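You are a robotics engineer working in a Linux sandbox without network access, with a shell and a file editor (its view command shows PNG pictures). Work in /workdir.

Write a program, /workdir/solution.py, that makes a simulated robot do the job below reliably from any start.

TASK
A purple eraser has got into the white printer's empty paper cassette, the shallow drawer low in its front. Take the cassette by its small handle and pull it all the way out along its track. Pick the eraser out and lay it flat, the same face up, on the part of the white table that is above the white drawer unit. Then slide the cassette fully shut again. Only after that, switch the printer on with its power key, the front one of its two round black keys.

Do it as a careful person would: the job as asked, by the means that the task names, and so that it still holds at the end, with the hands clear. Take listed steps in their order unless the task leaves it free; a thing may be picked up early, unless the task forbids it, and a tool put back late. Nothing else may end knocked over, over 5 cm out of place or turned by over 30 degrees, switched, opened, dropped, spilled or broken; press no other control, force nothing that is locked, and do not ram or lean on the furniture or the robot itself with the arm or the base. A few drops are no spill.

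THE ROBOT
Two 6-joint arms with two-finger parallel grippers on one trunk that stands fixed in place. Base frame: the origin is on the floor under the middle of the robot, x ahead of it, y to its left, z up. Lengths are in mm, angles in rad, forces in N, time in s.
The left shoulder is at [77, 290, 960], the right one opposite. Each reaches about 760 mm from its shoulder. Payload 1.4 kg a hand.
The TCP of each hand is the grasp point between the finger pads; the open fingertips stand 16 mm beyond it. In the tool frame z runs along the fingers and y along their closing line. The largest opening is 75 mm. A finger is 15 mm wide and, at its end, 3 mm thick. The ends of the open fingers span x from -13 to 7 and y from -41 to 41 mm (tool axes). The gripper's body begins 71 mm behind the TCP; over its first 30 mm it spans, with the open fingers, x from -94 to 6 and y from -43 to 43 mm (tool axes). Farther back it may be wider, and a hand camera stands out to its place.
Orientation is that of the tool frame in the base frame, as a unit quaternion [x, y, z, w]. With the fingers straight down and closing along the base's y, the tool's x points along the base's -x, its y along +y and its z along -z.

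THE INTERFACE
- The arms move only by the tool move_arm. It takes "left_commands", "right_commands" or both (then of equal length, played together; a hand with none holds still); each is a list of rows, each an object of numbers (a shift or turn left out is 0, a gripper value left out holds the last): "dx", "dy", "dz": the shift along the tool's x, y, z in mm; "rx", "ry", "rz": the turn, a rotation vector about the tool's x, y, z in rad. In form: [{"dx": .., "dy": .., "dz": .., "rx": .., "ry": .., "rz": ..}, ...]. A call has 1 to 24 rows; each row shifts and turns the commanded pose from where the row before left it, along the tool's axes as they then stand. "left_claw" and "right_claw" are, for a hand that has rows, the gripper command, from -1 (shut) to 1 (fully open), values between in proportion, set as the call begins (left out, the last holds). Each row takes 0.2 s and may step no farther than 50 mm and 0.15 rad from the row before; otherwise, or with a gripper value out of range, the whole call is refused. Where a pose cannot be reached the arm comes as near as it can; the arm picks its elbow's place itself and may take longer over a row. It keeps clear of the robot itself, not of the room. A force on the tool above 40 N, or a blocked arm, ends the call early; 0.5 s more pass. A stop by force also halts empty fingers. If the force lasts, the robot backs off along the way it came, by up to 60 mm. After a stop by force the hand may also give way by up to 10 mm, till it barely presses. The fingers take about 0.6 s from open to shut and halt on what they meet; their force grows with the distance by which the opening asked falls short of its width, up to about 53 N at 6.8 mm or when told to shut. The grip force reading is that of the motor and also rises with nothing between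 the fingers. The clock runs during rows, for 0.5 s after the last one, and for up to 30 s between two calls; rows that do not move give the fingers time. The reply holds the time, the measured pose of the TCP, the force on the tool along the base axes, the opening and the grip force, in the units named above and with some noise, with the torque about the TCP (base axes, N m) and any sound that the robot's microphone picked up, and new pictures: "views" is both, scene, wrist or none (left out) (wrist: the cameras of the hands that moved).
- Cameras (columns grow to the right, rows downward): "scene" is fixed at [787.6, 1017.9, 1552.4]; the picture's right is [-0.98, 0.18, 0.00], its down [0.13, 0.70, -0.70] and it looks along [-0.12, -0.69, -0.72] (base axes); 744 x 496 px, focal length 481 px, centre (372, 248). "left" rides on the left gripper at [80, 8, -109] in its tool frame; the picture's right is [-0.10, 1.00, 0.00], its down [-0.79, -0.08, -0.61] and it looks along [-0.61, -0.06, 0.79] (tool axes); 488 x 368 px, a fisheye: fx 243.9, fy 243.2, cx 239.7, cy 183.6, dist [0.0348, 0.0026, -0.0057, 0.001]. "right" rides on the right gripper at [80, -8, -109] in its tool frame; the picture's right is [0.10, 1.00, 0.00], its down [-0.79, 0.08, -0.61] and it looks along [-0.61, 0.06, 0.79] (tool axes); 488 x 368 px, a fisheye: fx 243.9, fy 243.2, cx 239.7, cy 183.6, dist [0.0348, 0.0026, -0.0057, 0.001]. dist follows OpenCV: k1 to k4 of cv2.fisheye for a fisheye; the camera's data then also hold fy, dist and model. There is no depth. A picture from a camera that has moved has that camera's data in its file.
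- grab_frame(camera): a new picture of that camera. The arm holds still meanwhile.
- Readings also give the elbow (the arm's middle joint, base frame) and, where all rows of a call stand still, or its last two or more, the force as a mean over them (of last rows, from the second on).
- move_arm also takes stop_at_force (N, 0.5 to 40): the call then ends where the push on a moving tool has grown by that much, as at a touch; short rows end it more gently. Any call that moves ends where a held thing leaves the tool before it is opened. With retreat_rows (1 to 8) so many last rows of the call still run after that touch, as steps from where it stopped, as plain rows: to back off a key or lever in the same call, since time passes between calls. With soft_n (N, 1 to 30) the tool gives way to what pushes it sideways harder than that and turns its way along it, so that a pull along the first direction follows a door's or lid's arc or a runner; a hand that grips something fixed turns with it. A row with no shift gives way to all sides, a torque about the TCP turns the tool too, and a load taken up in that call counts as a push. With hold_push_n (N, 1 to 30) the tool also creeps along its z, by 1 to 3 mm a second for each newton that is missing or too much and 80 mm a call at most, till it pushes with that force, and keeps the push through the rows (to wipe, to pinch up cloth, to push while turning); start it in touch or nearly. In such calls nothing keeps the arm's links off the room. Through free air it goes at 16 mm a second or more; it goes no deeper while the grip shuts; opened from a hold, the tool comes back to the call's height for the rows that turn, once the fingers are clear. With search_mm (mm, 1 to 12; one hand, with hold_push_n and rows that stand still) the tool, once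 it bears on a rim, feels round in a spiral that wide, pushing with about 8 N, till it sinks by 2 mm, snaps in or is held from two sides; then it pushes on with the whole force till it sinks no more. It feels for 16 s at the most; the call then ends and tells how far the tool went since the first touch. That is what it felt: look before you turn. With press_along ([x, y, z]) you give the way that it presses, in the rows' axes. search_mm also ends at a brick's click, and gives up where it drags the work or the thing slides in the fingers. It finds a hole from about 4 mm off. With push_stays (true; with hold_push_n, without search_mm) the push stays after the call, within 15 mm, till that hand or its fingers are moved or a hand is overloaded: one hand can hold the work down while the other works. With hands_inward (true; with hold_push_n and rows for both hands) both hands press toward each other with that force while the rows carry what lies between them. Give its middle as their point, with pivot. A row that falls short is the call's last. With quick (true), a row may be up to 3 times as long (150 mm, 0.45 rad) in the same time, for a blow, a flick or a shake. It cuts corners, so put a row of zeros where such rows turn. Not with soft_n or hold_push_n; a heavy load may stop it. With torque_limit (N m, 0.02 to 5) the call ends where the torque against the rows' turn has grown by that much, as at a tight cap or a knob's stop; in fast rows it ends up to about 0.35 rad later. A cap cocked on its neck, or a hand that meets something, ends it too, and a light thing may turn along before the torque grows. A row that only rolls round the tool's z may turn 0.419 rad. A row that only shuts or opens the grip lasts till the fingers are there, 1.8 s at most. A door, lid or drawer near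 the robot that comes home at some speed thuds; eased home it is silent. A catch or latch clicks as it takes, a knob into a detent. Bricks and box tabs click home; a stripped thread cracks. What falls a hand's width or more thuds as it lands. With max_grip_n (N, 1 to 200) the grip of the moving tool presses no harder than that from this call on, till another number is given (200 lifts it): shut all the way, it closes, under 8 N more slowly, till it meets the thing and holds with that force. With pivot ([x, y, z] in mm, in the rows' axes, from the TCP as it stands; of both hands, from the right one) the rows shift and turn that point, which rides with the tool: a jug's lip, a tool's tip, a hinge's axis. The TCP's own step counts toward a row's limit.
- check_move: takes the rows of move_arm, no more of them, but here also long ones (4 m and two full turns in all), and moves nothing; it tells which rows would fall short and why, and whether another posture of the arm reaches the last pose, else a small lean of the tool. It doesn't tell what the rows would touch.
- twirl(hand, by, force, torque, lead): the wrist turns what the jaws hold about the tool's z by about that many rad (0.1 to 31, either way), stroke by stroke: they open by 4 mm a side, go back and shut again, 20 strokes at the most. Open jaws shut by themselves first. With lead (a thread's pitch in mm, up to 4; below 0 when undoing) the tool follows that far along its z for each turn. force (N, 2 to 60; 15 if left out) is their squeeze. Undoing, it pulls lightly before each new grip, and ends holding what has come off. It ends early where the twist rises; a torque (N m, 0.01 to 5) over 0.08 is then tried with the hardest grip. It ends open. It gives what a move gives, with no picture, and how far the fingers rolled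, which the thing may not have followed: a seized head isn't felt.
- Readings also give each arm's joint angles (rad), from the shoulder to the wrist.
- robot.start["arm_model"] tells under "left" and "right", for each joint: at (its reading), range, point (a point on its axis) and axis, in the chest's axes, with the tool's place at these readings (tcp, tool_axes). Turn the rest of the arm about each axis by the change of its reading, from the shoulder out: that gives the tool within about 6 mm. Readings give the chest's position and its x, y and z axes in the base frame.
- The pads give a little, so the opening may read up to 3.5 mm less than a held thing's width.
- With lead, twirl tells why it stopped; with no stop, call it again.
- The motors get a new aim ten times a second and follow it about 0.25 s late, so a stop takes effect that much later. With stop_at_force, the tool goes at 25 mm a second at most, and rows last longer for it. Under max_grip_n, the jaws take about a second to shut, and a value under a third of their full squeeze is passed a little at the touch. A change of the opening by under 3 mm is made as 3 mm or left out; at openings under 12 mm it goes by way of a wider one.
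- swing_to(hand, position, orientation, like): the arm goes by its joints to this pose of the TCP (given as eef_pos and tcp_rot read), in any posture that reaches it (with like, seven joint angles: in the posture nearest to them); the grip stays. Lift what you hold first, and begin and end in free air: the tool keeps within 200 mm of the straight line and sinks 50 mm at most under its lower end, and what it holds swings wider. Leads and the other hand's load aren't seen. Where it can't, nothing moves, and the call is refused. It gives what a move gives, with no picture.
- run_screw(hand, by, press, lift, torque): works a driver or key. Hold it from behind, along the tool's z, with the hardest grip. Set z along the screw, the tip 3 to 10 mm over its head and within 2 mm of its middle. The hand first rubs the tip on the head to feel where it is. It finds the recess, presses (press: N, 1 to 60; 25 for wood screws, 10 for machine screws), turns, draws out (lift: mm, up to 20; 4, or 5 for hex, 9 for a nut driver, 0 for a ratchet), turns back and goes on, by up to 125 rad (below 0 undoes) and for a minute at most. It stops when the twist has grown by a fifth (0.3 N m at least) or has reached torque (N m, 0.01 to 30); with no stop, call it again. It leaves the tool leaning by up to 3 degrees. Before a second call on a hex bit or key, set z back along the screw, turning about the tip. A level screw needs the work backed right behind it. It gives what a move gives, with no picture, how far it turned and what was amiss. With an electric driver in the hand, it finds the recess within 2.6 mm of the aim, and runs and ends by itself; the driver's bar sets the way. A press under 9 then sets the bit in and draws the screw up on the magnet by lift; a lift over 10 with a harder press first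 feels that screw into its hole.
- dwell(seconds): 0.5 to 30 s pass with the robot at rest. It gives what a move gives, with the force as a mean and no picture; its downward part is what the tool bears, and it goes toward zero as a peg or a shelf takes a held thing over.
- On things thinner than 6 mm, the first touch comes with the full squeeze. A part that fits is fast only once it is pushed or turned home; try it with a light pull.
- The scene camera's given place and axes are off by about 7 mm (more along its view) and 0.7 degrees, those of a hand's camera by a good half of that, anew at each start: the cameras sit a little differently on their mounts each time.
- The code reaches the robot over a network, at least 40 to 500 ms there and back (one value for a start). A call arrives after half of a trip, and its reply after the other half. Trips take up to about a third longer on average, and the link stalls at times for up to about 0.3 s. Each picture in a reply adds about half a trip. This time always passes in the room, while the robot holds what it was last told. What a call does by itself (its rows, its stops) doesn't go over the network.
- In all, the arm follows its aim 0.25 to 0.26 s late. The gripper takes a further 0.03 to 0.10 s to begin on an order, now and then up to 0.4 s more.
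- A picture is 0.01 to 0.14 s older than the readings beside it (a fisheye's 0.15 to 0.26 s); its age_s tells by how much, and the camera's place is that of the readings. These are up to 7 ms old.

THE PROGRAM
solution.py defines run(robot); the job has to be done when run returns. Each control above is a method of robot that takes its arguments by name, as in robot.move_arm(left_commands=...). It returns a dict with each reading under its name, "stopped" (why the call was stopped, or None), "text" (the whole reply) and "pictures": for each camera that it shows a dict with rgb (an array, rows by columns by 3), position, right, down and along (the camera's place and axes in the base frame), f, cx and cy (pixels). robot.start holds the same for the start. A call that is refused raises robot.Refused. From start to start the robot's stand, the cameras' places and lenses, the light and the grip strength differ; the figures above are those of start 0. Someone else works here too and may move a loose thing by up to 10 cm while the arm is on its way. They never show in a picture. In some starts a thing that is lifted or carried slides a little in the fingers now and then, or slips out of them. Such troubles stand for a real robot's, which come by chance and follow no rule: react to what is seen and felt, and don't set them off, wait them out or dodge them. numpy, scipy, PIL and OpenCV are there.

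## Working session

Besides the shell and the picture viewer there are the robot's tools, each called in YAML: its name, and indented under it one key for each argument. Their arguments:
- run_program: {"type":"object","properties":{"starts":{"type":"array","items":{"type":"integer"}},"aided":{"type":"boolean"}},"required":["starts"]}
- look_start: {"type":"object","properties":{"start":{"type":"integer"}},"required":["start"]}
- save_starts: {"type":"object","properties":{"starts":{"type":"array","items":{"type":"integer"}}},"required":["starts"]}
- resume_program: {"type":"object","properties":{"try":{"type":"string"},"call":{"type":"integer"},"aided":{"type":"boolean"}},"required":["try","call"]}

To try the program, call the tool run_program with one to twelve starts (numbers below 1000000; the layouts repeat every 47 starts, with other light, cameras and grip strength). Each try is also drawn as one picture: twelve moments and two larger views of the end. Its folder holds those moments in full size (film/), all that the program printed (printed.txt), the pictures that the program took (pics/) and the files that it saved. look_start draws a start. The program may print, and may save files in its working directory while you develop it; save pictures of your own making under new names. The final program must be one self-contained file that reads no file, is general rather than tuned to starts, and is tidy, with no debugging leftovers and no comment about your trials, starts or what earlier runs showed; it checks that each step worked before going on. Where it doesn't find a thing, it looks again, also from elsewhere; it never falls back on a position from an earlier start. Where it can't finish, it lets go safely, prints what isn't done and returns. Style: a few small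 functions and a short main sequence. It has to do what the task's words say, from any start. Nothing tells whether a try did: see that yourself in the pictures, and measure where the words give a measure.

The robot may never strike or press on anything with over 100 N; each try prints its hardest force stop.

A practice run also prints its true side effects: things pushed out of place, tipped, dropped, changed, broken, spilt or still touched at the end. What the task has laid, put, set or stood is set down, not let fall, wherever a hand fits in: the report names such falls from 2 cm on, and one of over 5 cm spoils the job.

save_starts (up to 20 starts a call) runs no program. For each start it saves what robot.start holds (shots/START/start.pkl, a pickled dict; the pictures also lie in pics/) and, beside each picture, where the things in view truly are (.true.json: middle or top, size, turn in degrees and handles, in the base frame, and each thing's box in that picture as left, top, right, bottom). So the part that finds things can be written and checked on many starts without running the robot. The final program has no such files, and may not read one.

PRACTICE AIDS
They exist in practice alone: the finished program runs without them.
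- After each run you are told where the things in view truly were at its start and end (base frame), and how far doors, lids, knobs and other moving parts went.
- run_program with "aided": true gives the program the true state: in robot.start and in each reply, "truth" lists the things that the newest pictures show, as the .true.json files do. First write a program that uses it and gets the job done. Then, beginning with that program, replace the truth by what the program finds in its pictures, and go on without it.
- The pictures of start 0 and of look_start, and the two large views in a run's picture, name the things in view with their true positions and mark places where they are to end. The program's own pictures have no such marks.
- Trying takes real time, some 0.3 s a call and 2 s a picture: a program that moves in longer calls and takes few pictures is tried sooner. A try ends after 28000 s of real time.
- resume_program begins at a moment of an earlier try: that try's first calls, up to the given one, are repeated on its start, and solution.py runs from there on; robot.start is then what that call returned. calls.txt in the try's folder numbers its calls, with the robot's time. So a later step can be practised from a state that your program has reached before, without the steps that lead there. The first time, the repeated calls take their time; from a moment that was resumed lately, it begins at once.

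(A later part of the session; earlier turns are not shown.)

View /workdir/pics/show.png

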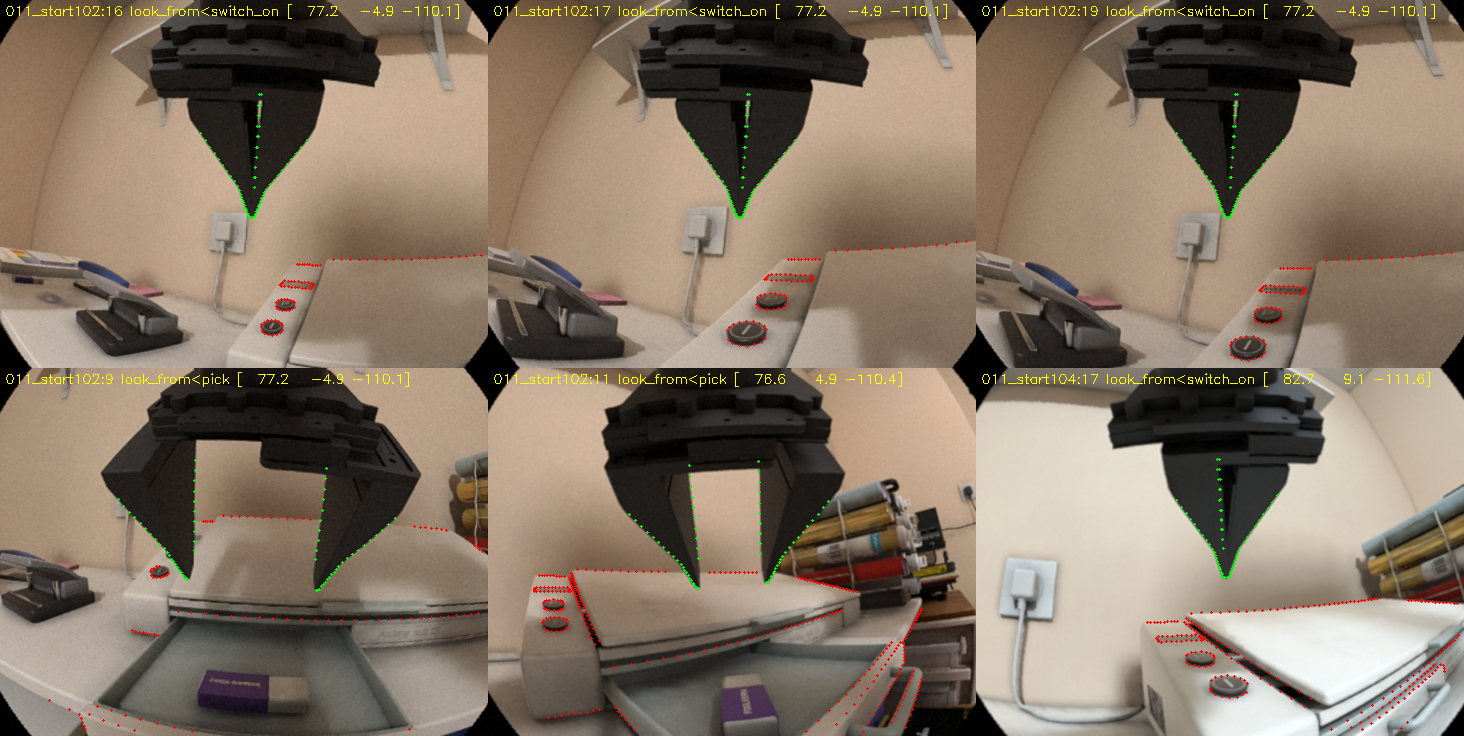

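```bash
cd /workdir; ls; cat build.sh; wc -l src/*.py; cat src/a_model.py src/b_vision.py
```

```text
__pycache__
ba.py
ba0.py
build.sh
chk.py
core.py
data.py
ed.py
explib.py
fing.py
fitall.py
fr.py
geo.py
heat.py
jo.py
kin.py
lg.sh
model.pkl
mounts.pkl
ov.py
pics
poses.pkl
runs
sheet.py
shots
sm.py
solution.py
src
src_v1
start0
t2.py
t_disp.py
t_er.py
t_er2.py
t_fr.py
t_fr2.py
t_heat.py
t_loc.py
t_map.py
t_mount.py
t_ov.py
t_plan.py
t_reach.py
t_show.py
t_sl.py
t_unit.py
t_vis.py
tab.py
trk.py
#!/bin/sh
cat src/a_model.py src/b_vision.py src/c_eraser.py src/d_hand.py src/e_plan.py src/f_job.py > core.py
if [ "$1" = final ]; then cp core.py solution.py; else cat core.py src/z_dev.py $1 > solution.py; fi
python3 -m py_compile solution.py && wc -l solution.py
  177 src/a_model.py
  195 src/b_vision.py
   94 src/c_eraser.py
  175 src/d_hand.py
   61 src/e_plan.py
  228 src/f_job.py
   54 src/z_dev.py
  984 total
"""Take the eraser out of the printer's cassette, shut the cassette and switch the printer on.

Places are given in the desk frame: the base frame's axes and heights, with x and y counted from
the handle of the shut cassette. Each hand finds that frame by fitting the edges of the printer
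and the table to its camera's pictures, which also takes out the error of its own readings.
"""
from collections import namedtuple
from contextlib import suppress
from itertools import product

import cv2
import numpy as np
from scipy.spatial.transform import Rotation


class Trouble(Exception):
    """A step could not be done."""


def unit(v):
    v = np.asarray(v, float)
    return v / np.maximum(np.linalg.norm(v, axis=-1, keepdims=True), 1e-9)


def turn(rotvec):
    return Rotation.from_rotvec(rotvec).as_matrix()


def turn_between(first, second):
    """Rotation vector, in outer axes, that takes the first set of axes to the second."""
    return Rotation.from_matrix(second @ first.T).as_rotvec()


def attitude(pitch, yaw=0, roll=0):
    """Tool axes: fingers raised by pitch from straight down, heading yaw, rolled (degrees)."""
    return Rotation.from_euler("ZYZ", [yaw, 180 - pitch, roll], degrees=True).as_matrix()


def heading(yaw):
    return np.array([np.cos(np.radians(yaw)), np.sin(np.radians(yaw)), 0.0])


# ---------------------------------------------------------------- shapes of the things (mm)

X, Y, Z = np.eye(3)
TABLE_TOP, TABLE_FRONT = 757.0, -78.5
HANDLE, TRAVEL, TRAY_FLOOR, TRAY_RIM = np.array([0.0, 0.0, 776.0]), 125.0, 769.0, 783.5
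POWER_KEY, PRINT_KEY = np.array([58.0, 108.0, 819.0]), np.array([98.0, 108.0, 833.0])
DISPLAY = np.array([148.0, 108.3, 847.7])
KEY_UP, KEY_RADIUS, KEY_HEIGHT = unit([-0.33, 0, 0.944]), 9.5, 3.3
ERASER_LENGTH, ERASER_WIDTH, ERASER_HEIGHT = 62.0, 22.0, 12.0
SLEEVE_LENGTH, SLEEVE_OFFSET = 38.0, 10.8

DARK, BLUE, GREEN, PURPLE = range(4)
EDGE = np.dtype([("at", float, 3), ("along", float, 3), ("facing", float, 3),
                 ("tone", int), ("slides", float)])


def line(a, b, tone=DARK, facing=(0, 0, 0), slides=0, count=None):
    """Sample points of an edge that has more of its tone on the left, going from a to b."""
    a, b = np.array(a, float), np.array(b, float)
    count = count or int(np.clip(1.6 * np.linalg.norm(b - a) ** 0.5, 3, 60))
    return np.array([(a + (b - a) * (i + 0.5) / count, unit(b - a), facing, tone, slides)
                     for i in range(count)], EDGE)


def key_outline(top):
    """The far half of a black key's top rim and the near half of its foot."""
    angles = np.arange(16) * np.pi / 8
    outward = np.outer(np.cos(angles), np.cross(Y, KEY_UP)) + np.outer(np.sin(angles), Y)
    return np.array([(top + KEY_RADIUS * o - drop * KEY_UP, np.cross(KEY_UP, o), side * o, DARK, 0)
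                     for o in outward for drop, side in ((0, -1), (KEY_HEIGHT, 1))], EDGE)


DESK_EDGES = np.concatenate([
    # table: front edge and middle leg
    line((TABLE_FRONT, -560, 741.5), (TABLE_FRONT, 700, 741.5), DARK, -X),
    line((-55.4, 14.8, 730), (-55.4, 14.8, 200), DARK, -X),
    line((-55.4, 32.9, 200), (-55.4, 32.9, 730), DARK, -X),
    # printer: slot, lid, key panel, display and keys
    line((22.8, 80, 790), (22.8, -270, 790), DARK, -X),
    line((23.1, 80.9, 806.5), (219.1, 80.9, 875), DARK, Y),
    line((223.8, -350, 881), (223.8, 78, 881), BLUE, KEY_UP),
    line((159, -355.6, 859.8), (21, -355.6, 811.8), DARK, KEY_UP),
    line((219.6, 83.8, 870.2), (25.6, 83.8, 803.2), DARK, Y),
    line((222.3, 88, 870.7), (222.3, 128, 870.7), BLUE, KEY_UP),
    line((23, 86, 762.5), (23, 128, 762.5), DARK, -X),
    line((141.5, 88.5, 845.1), (153.5, 88.5, 849.3), GREEN, KEY_UP),
    line((155.1, 89, 850.7), (155.1, 128, 850.7), GREEN, KEY_UP),
    line((153.4, 127.7, 849.6), (141.4, 127.7, 845.4), GREEN, KEY_UP),
    line((141.2, 128, 845.3), (141.2, 89, 845.3), GREEN, KEY_UP),
    key_outline(POWER_KEY),
    key_outline(PRINT_KEY),
    # cassette: handle, front panel and left wall
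    line((2.4, -29, 778.2), (2.4, 29, 778.2), BLUE, -X, 1),
    line((-2.2, 29, 773.8), (-2.2, -29, 773.8), BLUE, -X, 1),
    line((17.8, 77, 783.5), (17.8, -77, 783.5), DARK, Z, 1),
    line((16.8, -77, 765.9), (16.8, 77, 765.9), DARK, -X, 1),
    line((24.9, 77, 783.5), (24.9, -77, 783.5), DARK, Z, 1),
    line((16.4, -78.4, 782), (16.4, -78.4, 766), DARK, -X, 1),
    line((17.6, 79.9, 766), (17.6, 79.9, 782), DARK, -X, 1),
    line((30, 79.3, 766.3), (140, 79.3, 766.3), DARK, Y, 1),
])


UNIT_WIDTH = 474.0
UNIT_EDGES = np.concatenate([line(np.add(a, side * UNIT_WIDTH / 2 * Y), np.add(b, side * UNIT_WIDTH / 2 * Y))
                             for a, b, side in (((-95, 0, 300), (-95, 0, 670), 1), ((-90, 0, 680), (-30, 0, 680), 1),
                                                ((-30, 0, 680), (-90, 0, 680), -1), ((-95, 0, 670), (-95, 0, 300), -1))])


def sleeve_half():
    """One end and one long side of the eraser's purple sleeve, about the middle of its foot."""
    a, b = np.array([(-SLEEVE_LENGTH, -ERASER_WIDTH, 0), (SLEEVE_LENGTH, -ERASER_WIDTH, 0)]) / 2
    top = Z * ERASER_HEIGHT
    return np.concatenate([line(b + top, top - a, PURPLE, count=7), line(a + top, b + top, PURPLE, Y, count=10),
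                           line(a, b, PURPLE, -Y, count=10), line(b, b + top, PURPLE, -Y, count=4),
                           line(a + top, a, PURPLE, -Y, count=4)])


def placed(edges, position, yaw=0):
    """The edges turned by yaw about z and moved to that position."""
    moved, axes = edges.copy(), turn(Z * np.radians(yaw))
    for field in ("at", "along", "facing"):
        moved[field] = edges[field] @ axes.T
    moved["at"] += position
    return moved


SLEEVE_EDGES = np.concatenate([sleeve_half(), placed(sleeve_half(), 0, 180)])


def box(low, high, *more_faces):
    """A convex solid as rows of outward normal and distance."""
    faces = np.c_[np.vstack([np.eye(3), -np.eye(3)]), np.r_[high, np.negative(low)]]
    return np.vstack([faces, *more_faces])


SLOPE = KEY_UP @ [22.7, 0, 800.6]
TABLE = box((TABLE_FRONT, -700, 741), (280, 900, TABLE_TOP))
PRINTER = [box((22.5, -355, TABLE_TOP), (223, 132, 900), np.r_[KEY_UP, SLOPE]),
           box((19, -355, 790), (223, 80, 900), np.r_[KEY_UP, SLOPE + 7])]


def cassette_block(slide):
    return box((17 - slide, -79, 765), (160 - slide, 79, 783))


def cassette_walls(slide):
    return [box((-3 - slide, -79, 765), (28 - slide, 79, TRAY_RIM)),
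            box((17 - slide, 76, 765), (30, 80, TRAY_RIM)), box((17 - slide, -80, 765), (30, -76, TRAY_RIM))]


def distance(points, solids):
    """How far each point lies, at the least, outside all the solids."""
    return np.min([(points @ s[:, :3].T - s[:, 3]).max(-1) for s in solids], axis=0)


def hidden(eye, points, solids, margin):
    """Which points have a solid, shrunk by the margin, between them and the eye."""
    blocked = np.zeros(len(points), bool)
    for faces in solids:
        rate = (points - eye) @ faces[:, :3].T
        t = (faces[:, 3] - margin - faces[:, :3] @ eye) / np.where(np.abs(rate) < 1e-9, 1e-9, rate)
        blocked |= np.where(rate < 0, t, 0).max(1) < np.where(rate >= 0, t, 1).min(1).clip(max=1)
    return blocked


def finger_edges(opening):
    """Outline of the open fingers as their camera sees it, in the tool frame."""
    outline = [((7.8, 21.2, -51.1), (7.8, 6.25, -15.1), 10), ((7.8, 6.25, -15.1), (7.4, 1.7, 11.9), 10),
               ((7.4, 1.2, 11.9), (7.4, 0.5, 11.9), 3), ((-10, 0, 10.9), (-45.6, 0.6, -39), 10)]
    lines = []
    for (a, b, count), side in product(outline, (1, -1)):
        ends = (np.array([a, b]) + Y * opening / 2) * [1, side, 1]
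        lines.append(line(*ends[::side], count=count))
    return np.concatenate(lines)


# ---------------------------------------------------------------- seeing

class Picture:
    """A fisheye picture with the measures of tone in which edges are sought."""

    def __init__(self, shot):
        self.centre, self.focal = np.array([shot["cx"], shot["cy"]]), np.array([shot["f"], shot["fy"]])
        self.bend = np.r_[shot["dist"][::-1], 1.0]
        rgb = cv2.GaussianBlur(shot["rgb"].astype(np.float32), (0, 0), 0.7)
        self.grey = rgb @ np.float32([0.25, 0.5, 0.25])
        smooth, white = cv2.GaussianBlur(rgb, (0, 0), 0.9), np.float32(np.percentile(self.grey, 75))
        self.colour = r, g, b = np.log(smooth + 12).transpose(2, 0, 1)
        self.tones = np.vstack([-self.grey / (0.7 * white), 3 * (b - r), 4 * g - 2 * (r + b),
                                smooth @ np.float32([6, -12, 6]) / white])
        self.covered = np.zeros(self.grey.shape, np.uint8)

    def project(self, points):
        off_axis = np.hypot(points[..., :1], points[..., 1:2]) + 1e-9
        angle = np.arctan2(off_axis, points[..., 2:])
        scale = angle * np.polyval(self.bend, angle ** 2) / off_axis
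        return self.centre + self.focal * points[..., :2] * scale

    def ray(self, pixel):
        flat = (pixel - self.centre) / self.focal
        angle = radius = np.linalg.norm(flat)
        for _ in range(6):
            angle = radius / np.polyval(self.bend, angle ** 2)
        return np.r_[np.sin(angle) * unit(flat), np.cos(angle)]

    def shows(self, pixels):
        """Which pixels lie inside the picture and are not covered by the hand."""
        limit = np.array(self.grey.shape[::-1]) - 5
        inside = (pixels > 4).all(1) & (pixels < limit).all(1)
        inside &= np.linalg.norm((pixels - self.centre) / self.focal, axis=1) < 1.03
        u, v = pixels.clip(0, limit).round().astype(int).T
        return inside & (self.covered[v, u] == 0)

    def match(self, points, tangents, tones, reach):
        """For edge points in camera axes: pixel, normal, offset of the best edge near by, its weight."""
        pixels = self.project(points)
        normals = unit(self.project(points + 0.1 * tangents) - pixels)[:, ::-1] * [1, -1]
        steps = np.arange(-reach - 1, reach + 1.01, 0.5)
        u, v = (pixels[:, None] + steps[:, None] * normals[:, None]).transpose(2, 0, 1)
        v = v.clip(0, len(self.grey) - 1) + len(self.grey) * tones[:, None]
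        profile = cv2.remap(self.tones, np.float32(u), np.float32(v), cv2.INTER_LINEAR,
                            borderMode=cv2.BORDER_REPLICATE)
        rise = profile[:, 2:] - profile[:, :-2]
        before, here, after, steps = rise[:, :-2], rise[:, 1:-1], rise[:, 2:], steps[2:-2]
        peaks = np.where((here >= before) & (here >= after), here, 0).clip(0)
        pick = (np.tanh(peaks / 0.12) * np.exp(-0.5 * (steps / reach) ** 2)).argmax(1)
        before, here, after, peak = (a[np.arange(len(pick)), pick] for a in (before, here, after, peaks))
        between = (0.25 * (after - before) / np.maximum(2 * here - before - after, 1e-6)).clip(-0.25, 0.25)
        return pixels, normals, steps[pick] + between, np.tanh((peak - 0.015).clip(0) / 0.06)

    def support(self, points, tangents, tones):
        """From 0 to 1 for each edge point: how well the picture bears it out."""
        if not len(points):
            return np.zeros(1)
        _, _, offsets, weights = self.match(points, tangents, tones, 2)
        return weights * np.exp(-0.5 * (offsets / 0.9) ** 2)


Fit = namedtuple("Fit", "score share x")


def best(fits):
    return max(fits, key=lambda fit: fit.score)


def fit_edges(picture, visible, seen, x, expected, spread):
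    """Vary x till the edges visible(x), put in camera axes by seen(x, edges), lie on the picture's."""
    for reach in (10, 7, 5, 3, 2, 2):
        edges = visible(x)
        if len(edges) < 20:
            return Fit(-np.inf, 0.0, x)
        pixels, normals, offsets, weights = picture.match(*seen(x, edges), edges["tone"], reach)
        slopes = 1e3 * np.array([((picture.project(seen(x + d, edges)[0]) - pixels) * normals).sum(1)
                                 for d in np.diag(spread * 1e-3)])
        step = np.zeros(len(x))
        for _ in range(5):
            trusted = slopes * weights / (1 + ((offsets - step @ slopes) / (0.3 * reach)) ** 2) / (reach / 2) ** 2
            step = np.linalg.solve(trusted @ slopes.T + np.eye(len(x)), trusted @ offsets - (x - expected) / spread)
        x = x + step * spread
    edges = visible(x)
    support = picture.support(*seen(x, edges), edges["tone"])
    return Fit((support - 0.25).sum() - 0.5 * (((x - expected) / spread) ** 2).sum(), support.mean(), x)


def scattered(x, spread, count):
    """x itself and values strewn round it."""
    return x + np.r_[[0 * spread], 0.7 * spread * np.random.default_rng(0).standard_normal((count, len(x)))]


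def fit_mount(picture, mount, opening):
    """Where the camera truly sits on its hand, from the fingers' outline; x is its place and axes."""
    edges = finger_edges(opening)

    def moved(x):
        return mount[0] + mount[1] @ x[:3], mount[1] @ turn(x[3:])

    def seen(x, edges):
        eye, axes = moved(x)
        return (edges["at"] - eye) @ axes, edges["along"] @ axes

    given, spread = np.zeros(6), np.array([4, 4, 8, 0.005, 0.005, 0.005])
    fit = best(fit_edges(picture, lambda x: edges, seen, x, given, spread) for x in scattered(given, 1.5 * spread, 60))
    return fit._replace(x=moved(fit.x))


class View:
    """A hand camera's picture placed in the desk frame.

    x holds the shift and the turn from the hand's read pose to its true one, and the cassette's slide.
    """

    SPREAD = np.array([10, 10, 10, 0.045, 0.045, 0.045, 3])

    def __init__(self, picture, read_pose, mount, opening, x):
        self.picture, self.read_pose, self.mount, self.x = picture, read_pose, mount, x
        finger = np.array([(8, 0, 16), (8, 3, 16), (-10, 0, 14), (8, 7, -15), (8, 30, -56),
                           (-70, 0, -56), (8, 0, -56)]) + Y * opening / 2
        body = np.array(list(product((-50, 8), (-48, 0, 48), (-56, -125))))
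        for part in (finger, finger * [1, -1, 1], body):
            hull = cv2.convexHull(np.int32(picture.project((part - mount[0]) @ mount[1])))
            cv2.fillConvexPoly(picture.covered, hull, 1)
            cv2.polylines(picture.covered, [hull], True, 1, 8)

    def camera(self, x):
        tool = turn(x[3:6]) @ self.read_pose[1]
        return self.read_pose[0] + x[:3] + tool @ self.mount[0], tool @ self.mount[1]

    def pixels(self, x, points):
        eye, axes = self.camera(x)
        return self.picture.project((points - eye) @ axes)

    def point(self, x, pixel, height):
        """Where the line of sight through a pixel reaches that height."""
        eye, axes = self.camera(x)
        ray = axes @ self.picture.ray(pixel)
        return eye + ray * (height - eye[2]) / min(ray[2], -1e-3)

    def brightness(self, points):
        """The picture's log brightness at a grid of points."""
        u, v = np.float32(self.pixels(self.x, points)).transpose(2, 0, 1)
        return np.log(cv2.remap(self.picture.grey, u, v, cv2.INTER_LINEAR) + 12)

    def seen(self, x, edges):
        eye, axes = self.camera(x)
        return (edges["at"] - np.outer(edges["slides"] * x[6], X) - eye) @ axes, edges["along"] @ axes

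    def in_sight(self, x, edges, solids, margin=2):
        eye, points = self.camera(x)[0], edges["at"] - np.outer(edges["slides"] * x[6], X)
        facing = ((eye - points) * edges["facing"]).sum(1) >= 0
        return facing & ~hidden(eye, points, solids, margin) & self.picture.shows(self.pixels(x, points))

    def visible(self, x, edges=DESK_EDGES):
        return edges[self.in_sight(x, edges, [TABLE, *PRINTER, cassette_block(x[6])])]

    def support(self, x, edges):
        edges = self.visible(x, edges)
        return self.picture.support(*self.seen(x, edges), edges["tone"])

    def key_guesses(self):
        """Values of x that put the two keys on a pair of small dark spots."""
        grey = self.picture.grey
        dark = grey < 0.6 * cv2.morphologyEx(grey, cv2.MORPH_CLOSE, np.ones((33, 33)))
        _, _, stats, centres = cv2.connectedComponentsWithStats(np.uint8(dark & (self.picture.covered == 0)))
        spots = [c for c, (_, _, w, h, area) in zip(centres, stats) if 12 < area < 1500 and area > 0.45 * w * h]
        guesses = []
        for x, spot in product(scattered(self.x, 1.3 * self.SPREAD, 200) if len(spots) > 1 else [], spots):
            x = x + np.r_[POWER_KEY - self.point(x, spot, POWER_KEY[2]), np.zeros(4)]
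            size = np.linalg.norm(self.pixels(x, PRINT_KEY) - spot)
            miss = np.linalg.norm(spots - self.pixels(x, PRINT_KEY), axis=1).min()
            if miss < 0.25 * size:
                guesses.append((self.support(x, DESK_EDGES).mean(), x))
        return [x for _, x in sorted(guesses, key=lambda guess: -guess[0])[:80]]

    def fit(self, start, expected):
        return fit_edges(self.picture, self.visible, self.seen, start, expected, self.SPREAD)

    def locate(self):
        """Find the desk, near where it is expected or else by the printer's keys; True if found."""
        fit = best(self.fit(x, self.x) for x in scattered(self.x, self.SPREAD, 30))
        if fit.share < 0.66:
            fit = best([fit] + [self.fit(x, np.r_[x[:2], self.x[2:]]) for x in self.key_guesses()])
        cassette = DESK_EDGES[DESK_EDGES["slides"] > 0]
        other = max((np.r_[fit.x[:6], slide] for slide in np.arange(0, TRAVEL + 1)),
                    key=lambda x: (self.support(x, cassette) - 0.25).sum())
        if abs(other[6] - fit.x[6]) > 2:
            rival = best(self.fit(x, other) for x in scattered(other, self.SPREAD, 10))
            fit = rival if rival.score > self.fit(fit.x, fit.x).score + 8 else fit
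        self.x, self.last = fit.x, fit
        return fit.share > 0.52 and fit.score > 35
```

```bash
cd /workdir; cat src/c_eraser.py src/d_hand.py
```

```text
Eraser = namedtuple("Eraser", "foot yaw")


def purple_spots(picture):
    """The middle of each purple patch."""
    r, g, b = picture.colour
    purple = ((r + b) / 2 - g > 0.17) & (r - g > 0.05) & (b - g > 0.03)
    _, _, stats, centres = cv2.connectedComponentsWithStats(np.uint8(purple))
    return [c for c, area in zip(centres[1:], stats[1:, 4]) if area > 40]


def fit_sleeve(view, foot):
    """Fit the sleeve, lying flat near foot, to the picture; x is its middle and its yaw."""
    def at(x, edges):
        return placed(edges, np.r_[x[:2], foot[2]], x[2])

    def visible(x):
        return SLEEVE_EDGES[view.in_sight(view.x, at(x, SLEEVE_EDGES), cassette_walls(view.x[6]), 0)]

    starts = [np.r_[foot[:2], yaw] for yaw in range(0, 180, 15)]
    return best(fit_edges(view.picture, visible, lambda x, edges: view.seen(view.x, at(x, edges)),
                          x, x, np.array([8.0, 8.0, 25.0])) for x in starts)


def bare_end_support(view, foot, yaw):
    """How clearly the picture shows bare rubber standing out of the sleeve toward that yaw."""
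    root, tip = (foot + heading(yaw) * d for d in (SLEEVE_LENGTH / 2 + 5, SLEEVE_OFFSET + ERASER_LENGTH / 2))
    side, eye, total = heading(yaw + 90) * ERASER_WIDTH / 2, view.camera(view.x)[0], 0
    for a, b in ((root + side, tip + side), (tip + side, tip - side), (tip - side, root - side)):
        ends = np.array([a, b]) + Z * ERASER_HEIGHT * (np.cross(Z, b - a) @ (eye - a) < 0)
        lines = [line(*ends[::way], tone) for way, tone in product((1, -1), (DARK, BLUE))]
        total += max(view.picture.support(*view.seen(view.x, e), e["tone"]).mean() for e in lines)
    return total


def find_eraser(view):
    """The eraser, if the view shows it lying flat in the cassette or on the table."""
    found = []
    for spot in purple_spots(view.picture):
        x, y, _ = view.point(view.x, spot, TRAY_FLOOR + 8)
        floor = TRAY_FLOOR if 25 - view.x[6] < x < 30 and abs(y) < 80 else TABLE_TOP
        foot = view.point(view.x, spot, floor + 8) - 8 * Z
        if TABLE_FRONT - 30 < foot[0] < 200 and abs(foot[1]) < 800:
            found.append((fit_sleeve(view, foot), floor))
    fit, floor = max(found, key=lambda f: f[0].score, default=(None, None))
    if fit is None or fit.share < 0.6:
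        return None
    foot = np.r_[fit.x[:2], floor]
    yaw = max(fit.x[2], fit.x[2] + 180, key=lambda yaw: bare_end_support(view, foot, yaw))
    return Eraser(foot + SLEEVE_OFFSET * heading(yaw), yaw)


def find_drawer_unit(view):
    """The y of the drawer unit's middle, if the view shows both its sides."""
    def visible(x):
        return UNIT_EDGES[view.in_sight(view.x, placed(UNIT_EDGES, x), [TABLE])]

    fit = best(fit_edges(view.picture, visible, lambda x, edges: view.seen(view.x, placed(edges, x)),
                         y * Y, y * Y, np.array([10.0, 30.0, 10.0])) for y in np.arange(-400.0, 900, 25))
    return fit.x[1] if fit.share > 0.6 and fit.score > 20 else None


class TableMap:
    """How much bare table there is round each place. Shadows shift between views, things don't."""

    CELL, CORNER = 3.0, np.array([TABLE_FRONT + 12, 100, TABLE_TOP])

    def __init__(self):
        self.taken, self.clear = np.ones((70, 250), np.uint8), np.zeros((70, 250))

    def add(self, view):
        rows, columns = np.indices(self.taken.shape)
        points = self.CORNER + self.CELL * np.dstack([rows, columns, 0 * rows])
        tone = cv2.GaussianBlur(view.brightness(points), (0, 0), 0.8)
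        shown = view.picture.shows(view.pixels(view.x, points.reshape(-1, 3))).reshape(tone.shape)
        bare = shown & (np.hypot(*np.gradient(tone)) < 0.035) & (tone > np.median(tone[shown]) - 0.6)
        self.taken &= cv2.dilate(np.uint8(~bare), np.ones((3, 3)))
        _, labels, stats, _ = cv2.connectedComponentsWithStats(self.taken)
        specks = stats[labels, cv2.CC_STAT_AREA] < 60
        self.clear = self.CELL * cv2.distanceTransform(np.uint8((self.taken == 0) | specks), cv2.DIST_L2, 5)

    def room(self, a, b):
        """The least room along the line from a to b."""
        cells = ((np.linspace(a, b, 30) - self.CORNER)[:, :2] / self.CELL).round().astype(int)
        return self.clear[tuple(cells.clip(0, np.array(self.clear.shape) - 1).T)].min()


def display_tone(view):
    """The brightness of the display's line of lettering against the panel on both sides of it."""
    up, across = np.meshgrid([-14, -12, -2, 0, 2, 12, 14], np.arange(-15, 16))
    tone = view.brightness(DISPLAY + np.dstack([up * KEY_UP[2], across, -up * KEY_UP[0]]))
    return np.median(tone[:, 2:5].mean(1) - tone[:, [0, 1, 5, 6]].mean(1))


# ---------------------------------------------------------------- moving

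SHOULDER, ELBOW, SHOULDER_PLAY = 1, 3, 16.0


def arm_posture(model, angles):
    """TCP, tool axes, and a point and the axis of each joint, in the chest's axes."""
    axes, origin, points, hinges = np.eye(3), np.zeros(3), [], []
    turns = turn(unit(model["axis"]) * (angles - model["at"])[:, None])
    for point, hinge, turned in zip(np.array(model["point"]), model["axis"], turns):
        points.append(origin + axes @ point)
        hinges.append(axes @ hinge)
        axes = axes @ turned
        origin = points[-1] - axes @ point
    return origin + axes @ model["tcp"], axes @ np.transpose(model["tool_axes"]), np.array(points), np.array(hinges)


class Hand:
    """One arm, moved in the desk frame.

    The joints trail, so each move goes by what is still missing. The shoulder has the most play,
    so the hand comes down on a thing by that joint alone, turning it one way only.
    """

    def __init__(self, robot, side):
        self.robot, self.side, self.reply = robot, side, robot.start
        self.outward = 1 if side == "left" else -1
        self.model, self.chest = robot.start["arm_model"][side], np.transpose(robot.start["chest axes"])
        self.error, self.was_sinking = np.zeros(6), True
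        shot, (position, axes) = robot.start["pictures"][side], self.read_pose()
        self.mount = ((shot["position"] - position) @ axes,
                      axes.T @ np.transpose([shot["right"], shot["down"], shot["along"]]))

    @property
    def opening(self):
        return self.reply[self.side + "_gripper_width"]

    @property
    def angles(self):
        return np.array(self.reply[self.side + "_joint angles"])

    @property
    def clicked(self):
        return "click" in str(self.reply.get("heard"))

    def read_pose(self):
        return (np.array(self.reply[self.side + "_eef_pos"], float),
                Rotation.from_quat(self.reply[self.side + "_tcp_rot"]).as_matrix())

    @property
    def position(self):
        return self.read_pose()[0] + self.error[:3]

    @property
    def axes(self):
        return turn(self.error[3:]) @ self.read_pose()[1]

    def angles_for(self, position, axes):
        """The joint angles that come nearest to a pose."""
        position = (position - self.error[:3] - self.robot.start["chest position"]) @ self.chest
        axes = self.chest.T @ turn(-self.error[3:]) @ axes
        angles, (low, high) = np.array(self.model["at"]), np.transpose(self.model["range"])
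        for _ in range(20):
            tcp, tool, points, hinges = arm_posture(self.model, angles)
            miss = np.r_[position - tcp, 200 * turn_between(tool, axes)]
            if np.linalg.norm(miss) < 0.3:
                return angles, True
            rates = np.c_[np.cross(hinges, tcp - points), 200 * hinges]
            change = np.linalg.solve(rates @ rates.T + 50 * np.eye(len(angles)), rates @ miss)
            angles = (angles + change / max(1, np.abs(change).max() / 0.4)).clip(low, high)
        return angles, False

    def bend(self, position, axes):
        """The elbow's angle at a pose, 0 where that is out of reach."""
        angles, reached = self.angles_for(position, axes)
        return angles[ELBOW] * reached

    def raised(self, position, axes, by):
        """That pose, swung about the shoulder till it is so much higher."""
        tcp, _, points, hinges = arm_posture(self.model, self.angles_for(position, axes)[0])
        arm, hinge = self.chest @ (tcp - points[SHOULDER]), self.chest @ hinges[SHOULDER]
        swing = hinge * by / np.cross(hinge, arm)[2]
        return position + turn(swing) @ arm - arm, turn(turn(self.error[3:]) @ swing) @ axes

    def send(self, rows, opening=None, **options):
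        if opening is not None:
            options[self.side + "_claw"] = min(opening / 37.5 - 1, 1.0)
        before = self.angles[SHOULDER]
        self.reply = self.robot.move_arm(**{self.side + "_commands": rows}, **options)
        if abs(self.angles[SHOULDER] - before) > 0.006:
            self.was_sinking = self.angles[SHOULDER] > before
        if self.reply["stopped"]:
            raise Trouble(f"the {self.side} arm was stopped: {self.reply['stopped']}")

    def shift(self, by, rotvec=np.zeros(3), step=45, **options):
        """Shift and turn along a straight line."""
        count = int(max(1, np.ceil(np.linalg.norm(by) / step), np.ceil(np.linalg.norm(rotvec) / 0.12)))
        ahead, each = by @ self.read_pose()[1] / count, rotvec @ self.axes / count
        rows = [dict(zip(("dx", "dy", "dz", "rx", "ry", "rz"), map(float, [*ahead @ turn(i * each), *each])))
                for i in range(count)]
        for first in range(0, count, 24):
            self.send(rows[first:first + 24], **options)

    def move(self, position, axes, **options):
        self.shift(position - self.position, turn_between(self.axes, axes), **options)

    def grip(self, opening, force=200):
        self.send([{"dx": 0.0}] * 5, opening, max_grip_n=force)

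    def rise(self, by, step=10):
        self.move(*self.raised(self.position, self.axes, by), step=step)

    def rise_to(self, level):
        for _ in range(5):
            if self.position[2] < level - 3:
                self.rise(level - self.position[2])

    def glide(self, position, axes):
        """Move there without dipping on the way."""
        if self.was_sinking and self.angles_for(position, axes)[0][SHOULDER] < self.angles[SHOULDER] - 0.01:
            self.rise(SHOULDER_PLAY)
        self.move(position, axes, step=15)

    def sink_to(self, level, press=8.0, gentle=False):
        """Sink to that level, to a click, or till so many mm of command go into pressing; True at the level."""
        lost = -3 * SHOULDER_PLAY
        while lost < press and self.position[2] > level + 0.8:
            before = self.position[2]
            by = min(before - level, 3 if gentle else max(0.6 * (before - level), 3))
            self.rise(-by, step=8)
            if self.clicked:
                return False
            gone = before - self.position[2]
            lost = 0 if gone > max(0.6 * by, 1.5) else lost + max(by - gone, 0.5)
        return lost < press

    def line_up(self, position, axes):
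        """Get to where sinking leads to that pose."""
        for _ in range(6):
            height = self.position[2] - position[2]
            if np.linalg.norm(self.raised(position, axes, height)[0] - self.position) < 1.3:
                return
            self.move(*self.raised(position, axes, max(height, 24)), step=10)

    def hover(self, position, axes):
        """Come down from above till just over that pose."""
        for height in (28, 8):
            self.line_up(position, axes)
            self.sink_to(position[2] + height)

    def picture(self):
        self.send([{"dx": 0.0}], views="wrist")
        return Picture(self.reply["pictures"][self.side])

    def calibrate(self):
        """Find how the camera sits on the hand, holding the open fingers against various backgrounds."""
        fits = []
        for pitch, yaw in ((50, 0), (55, 15), (40, -10), (62, -10), (20, 0)):
            self.move(np.array([430, 200 * self.outward, 970]), attitude(pitch, yaw), opening=75)
            fits.append(fit_mount(self.picture(), self.mount, self.opening))
            if fits[-1].share > 0.85:
                break
        if best(fits).share < 0.6:
            raise Trouble(f"the {self.side} camera can't make out its fingers")
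        self.mount = best(fits).x

    def look(self, slide):
        """Take a picture and place it and the hand in the desk frame; None if the desk isn't found."""
        view = View(self.picture(), self.read_pose(), self.mount, self.opening, np.r_[self.error, slide])
        if not view.locate():
            return None
        self.error = view.x[:6]
        return view
```

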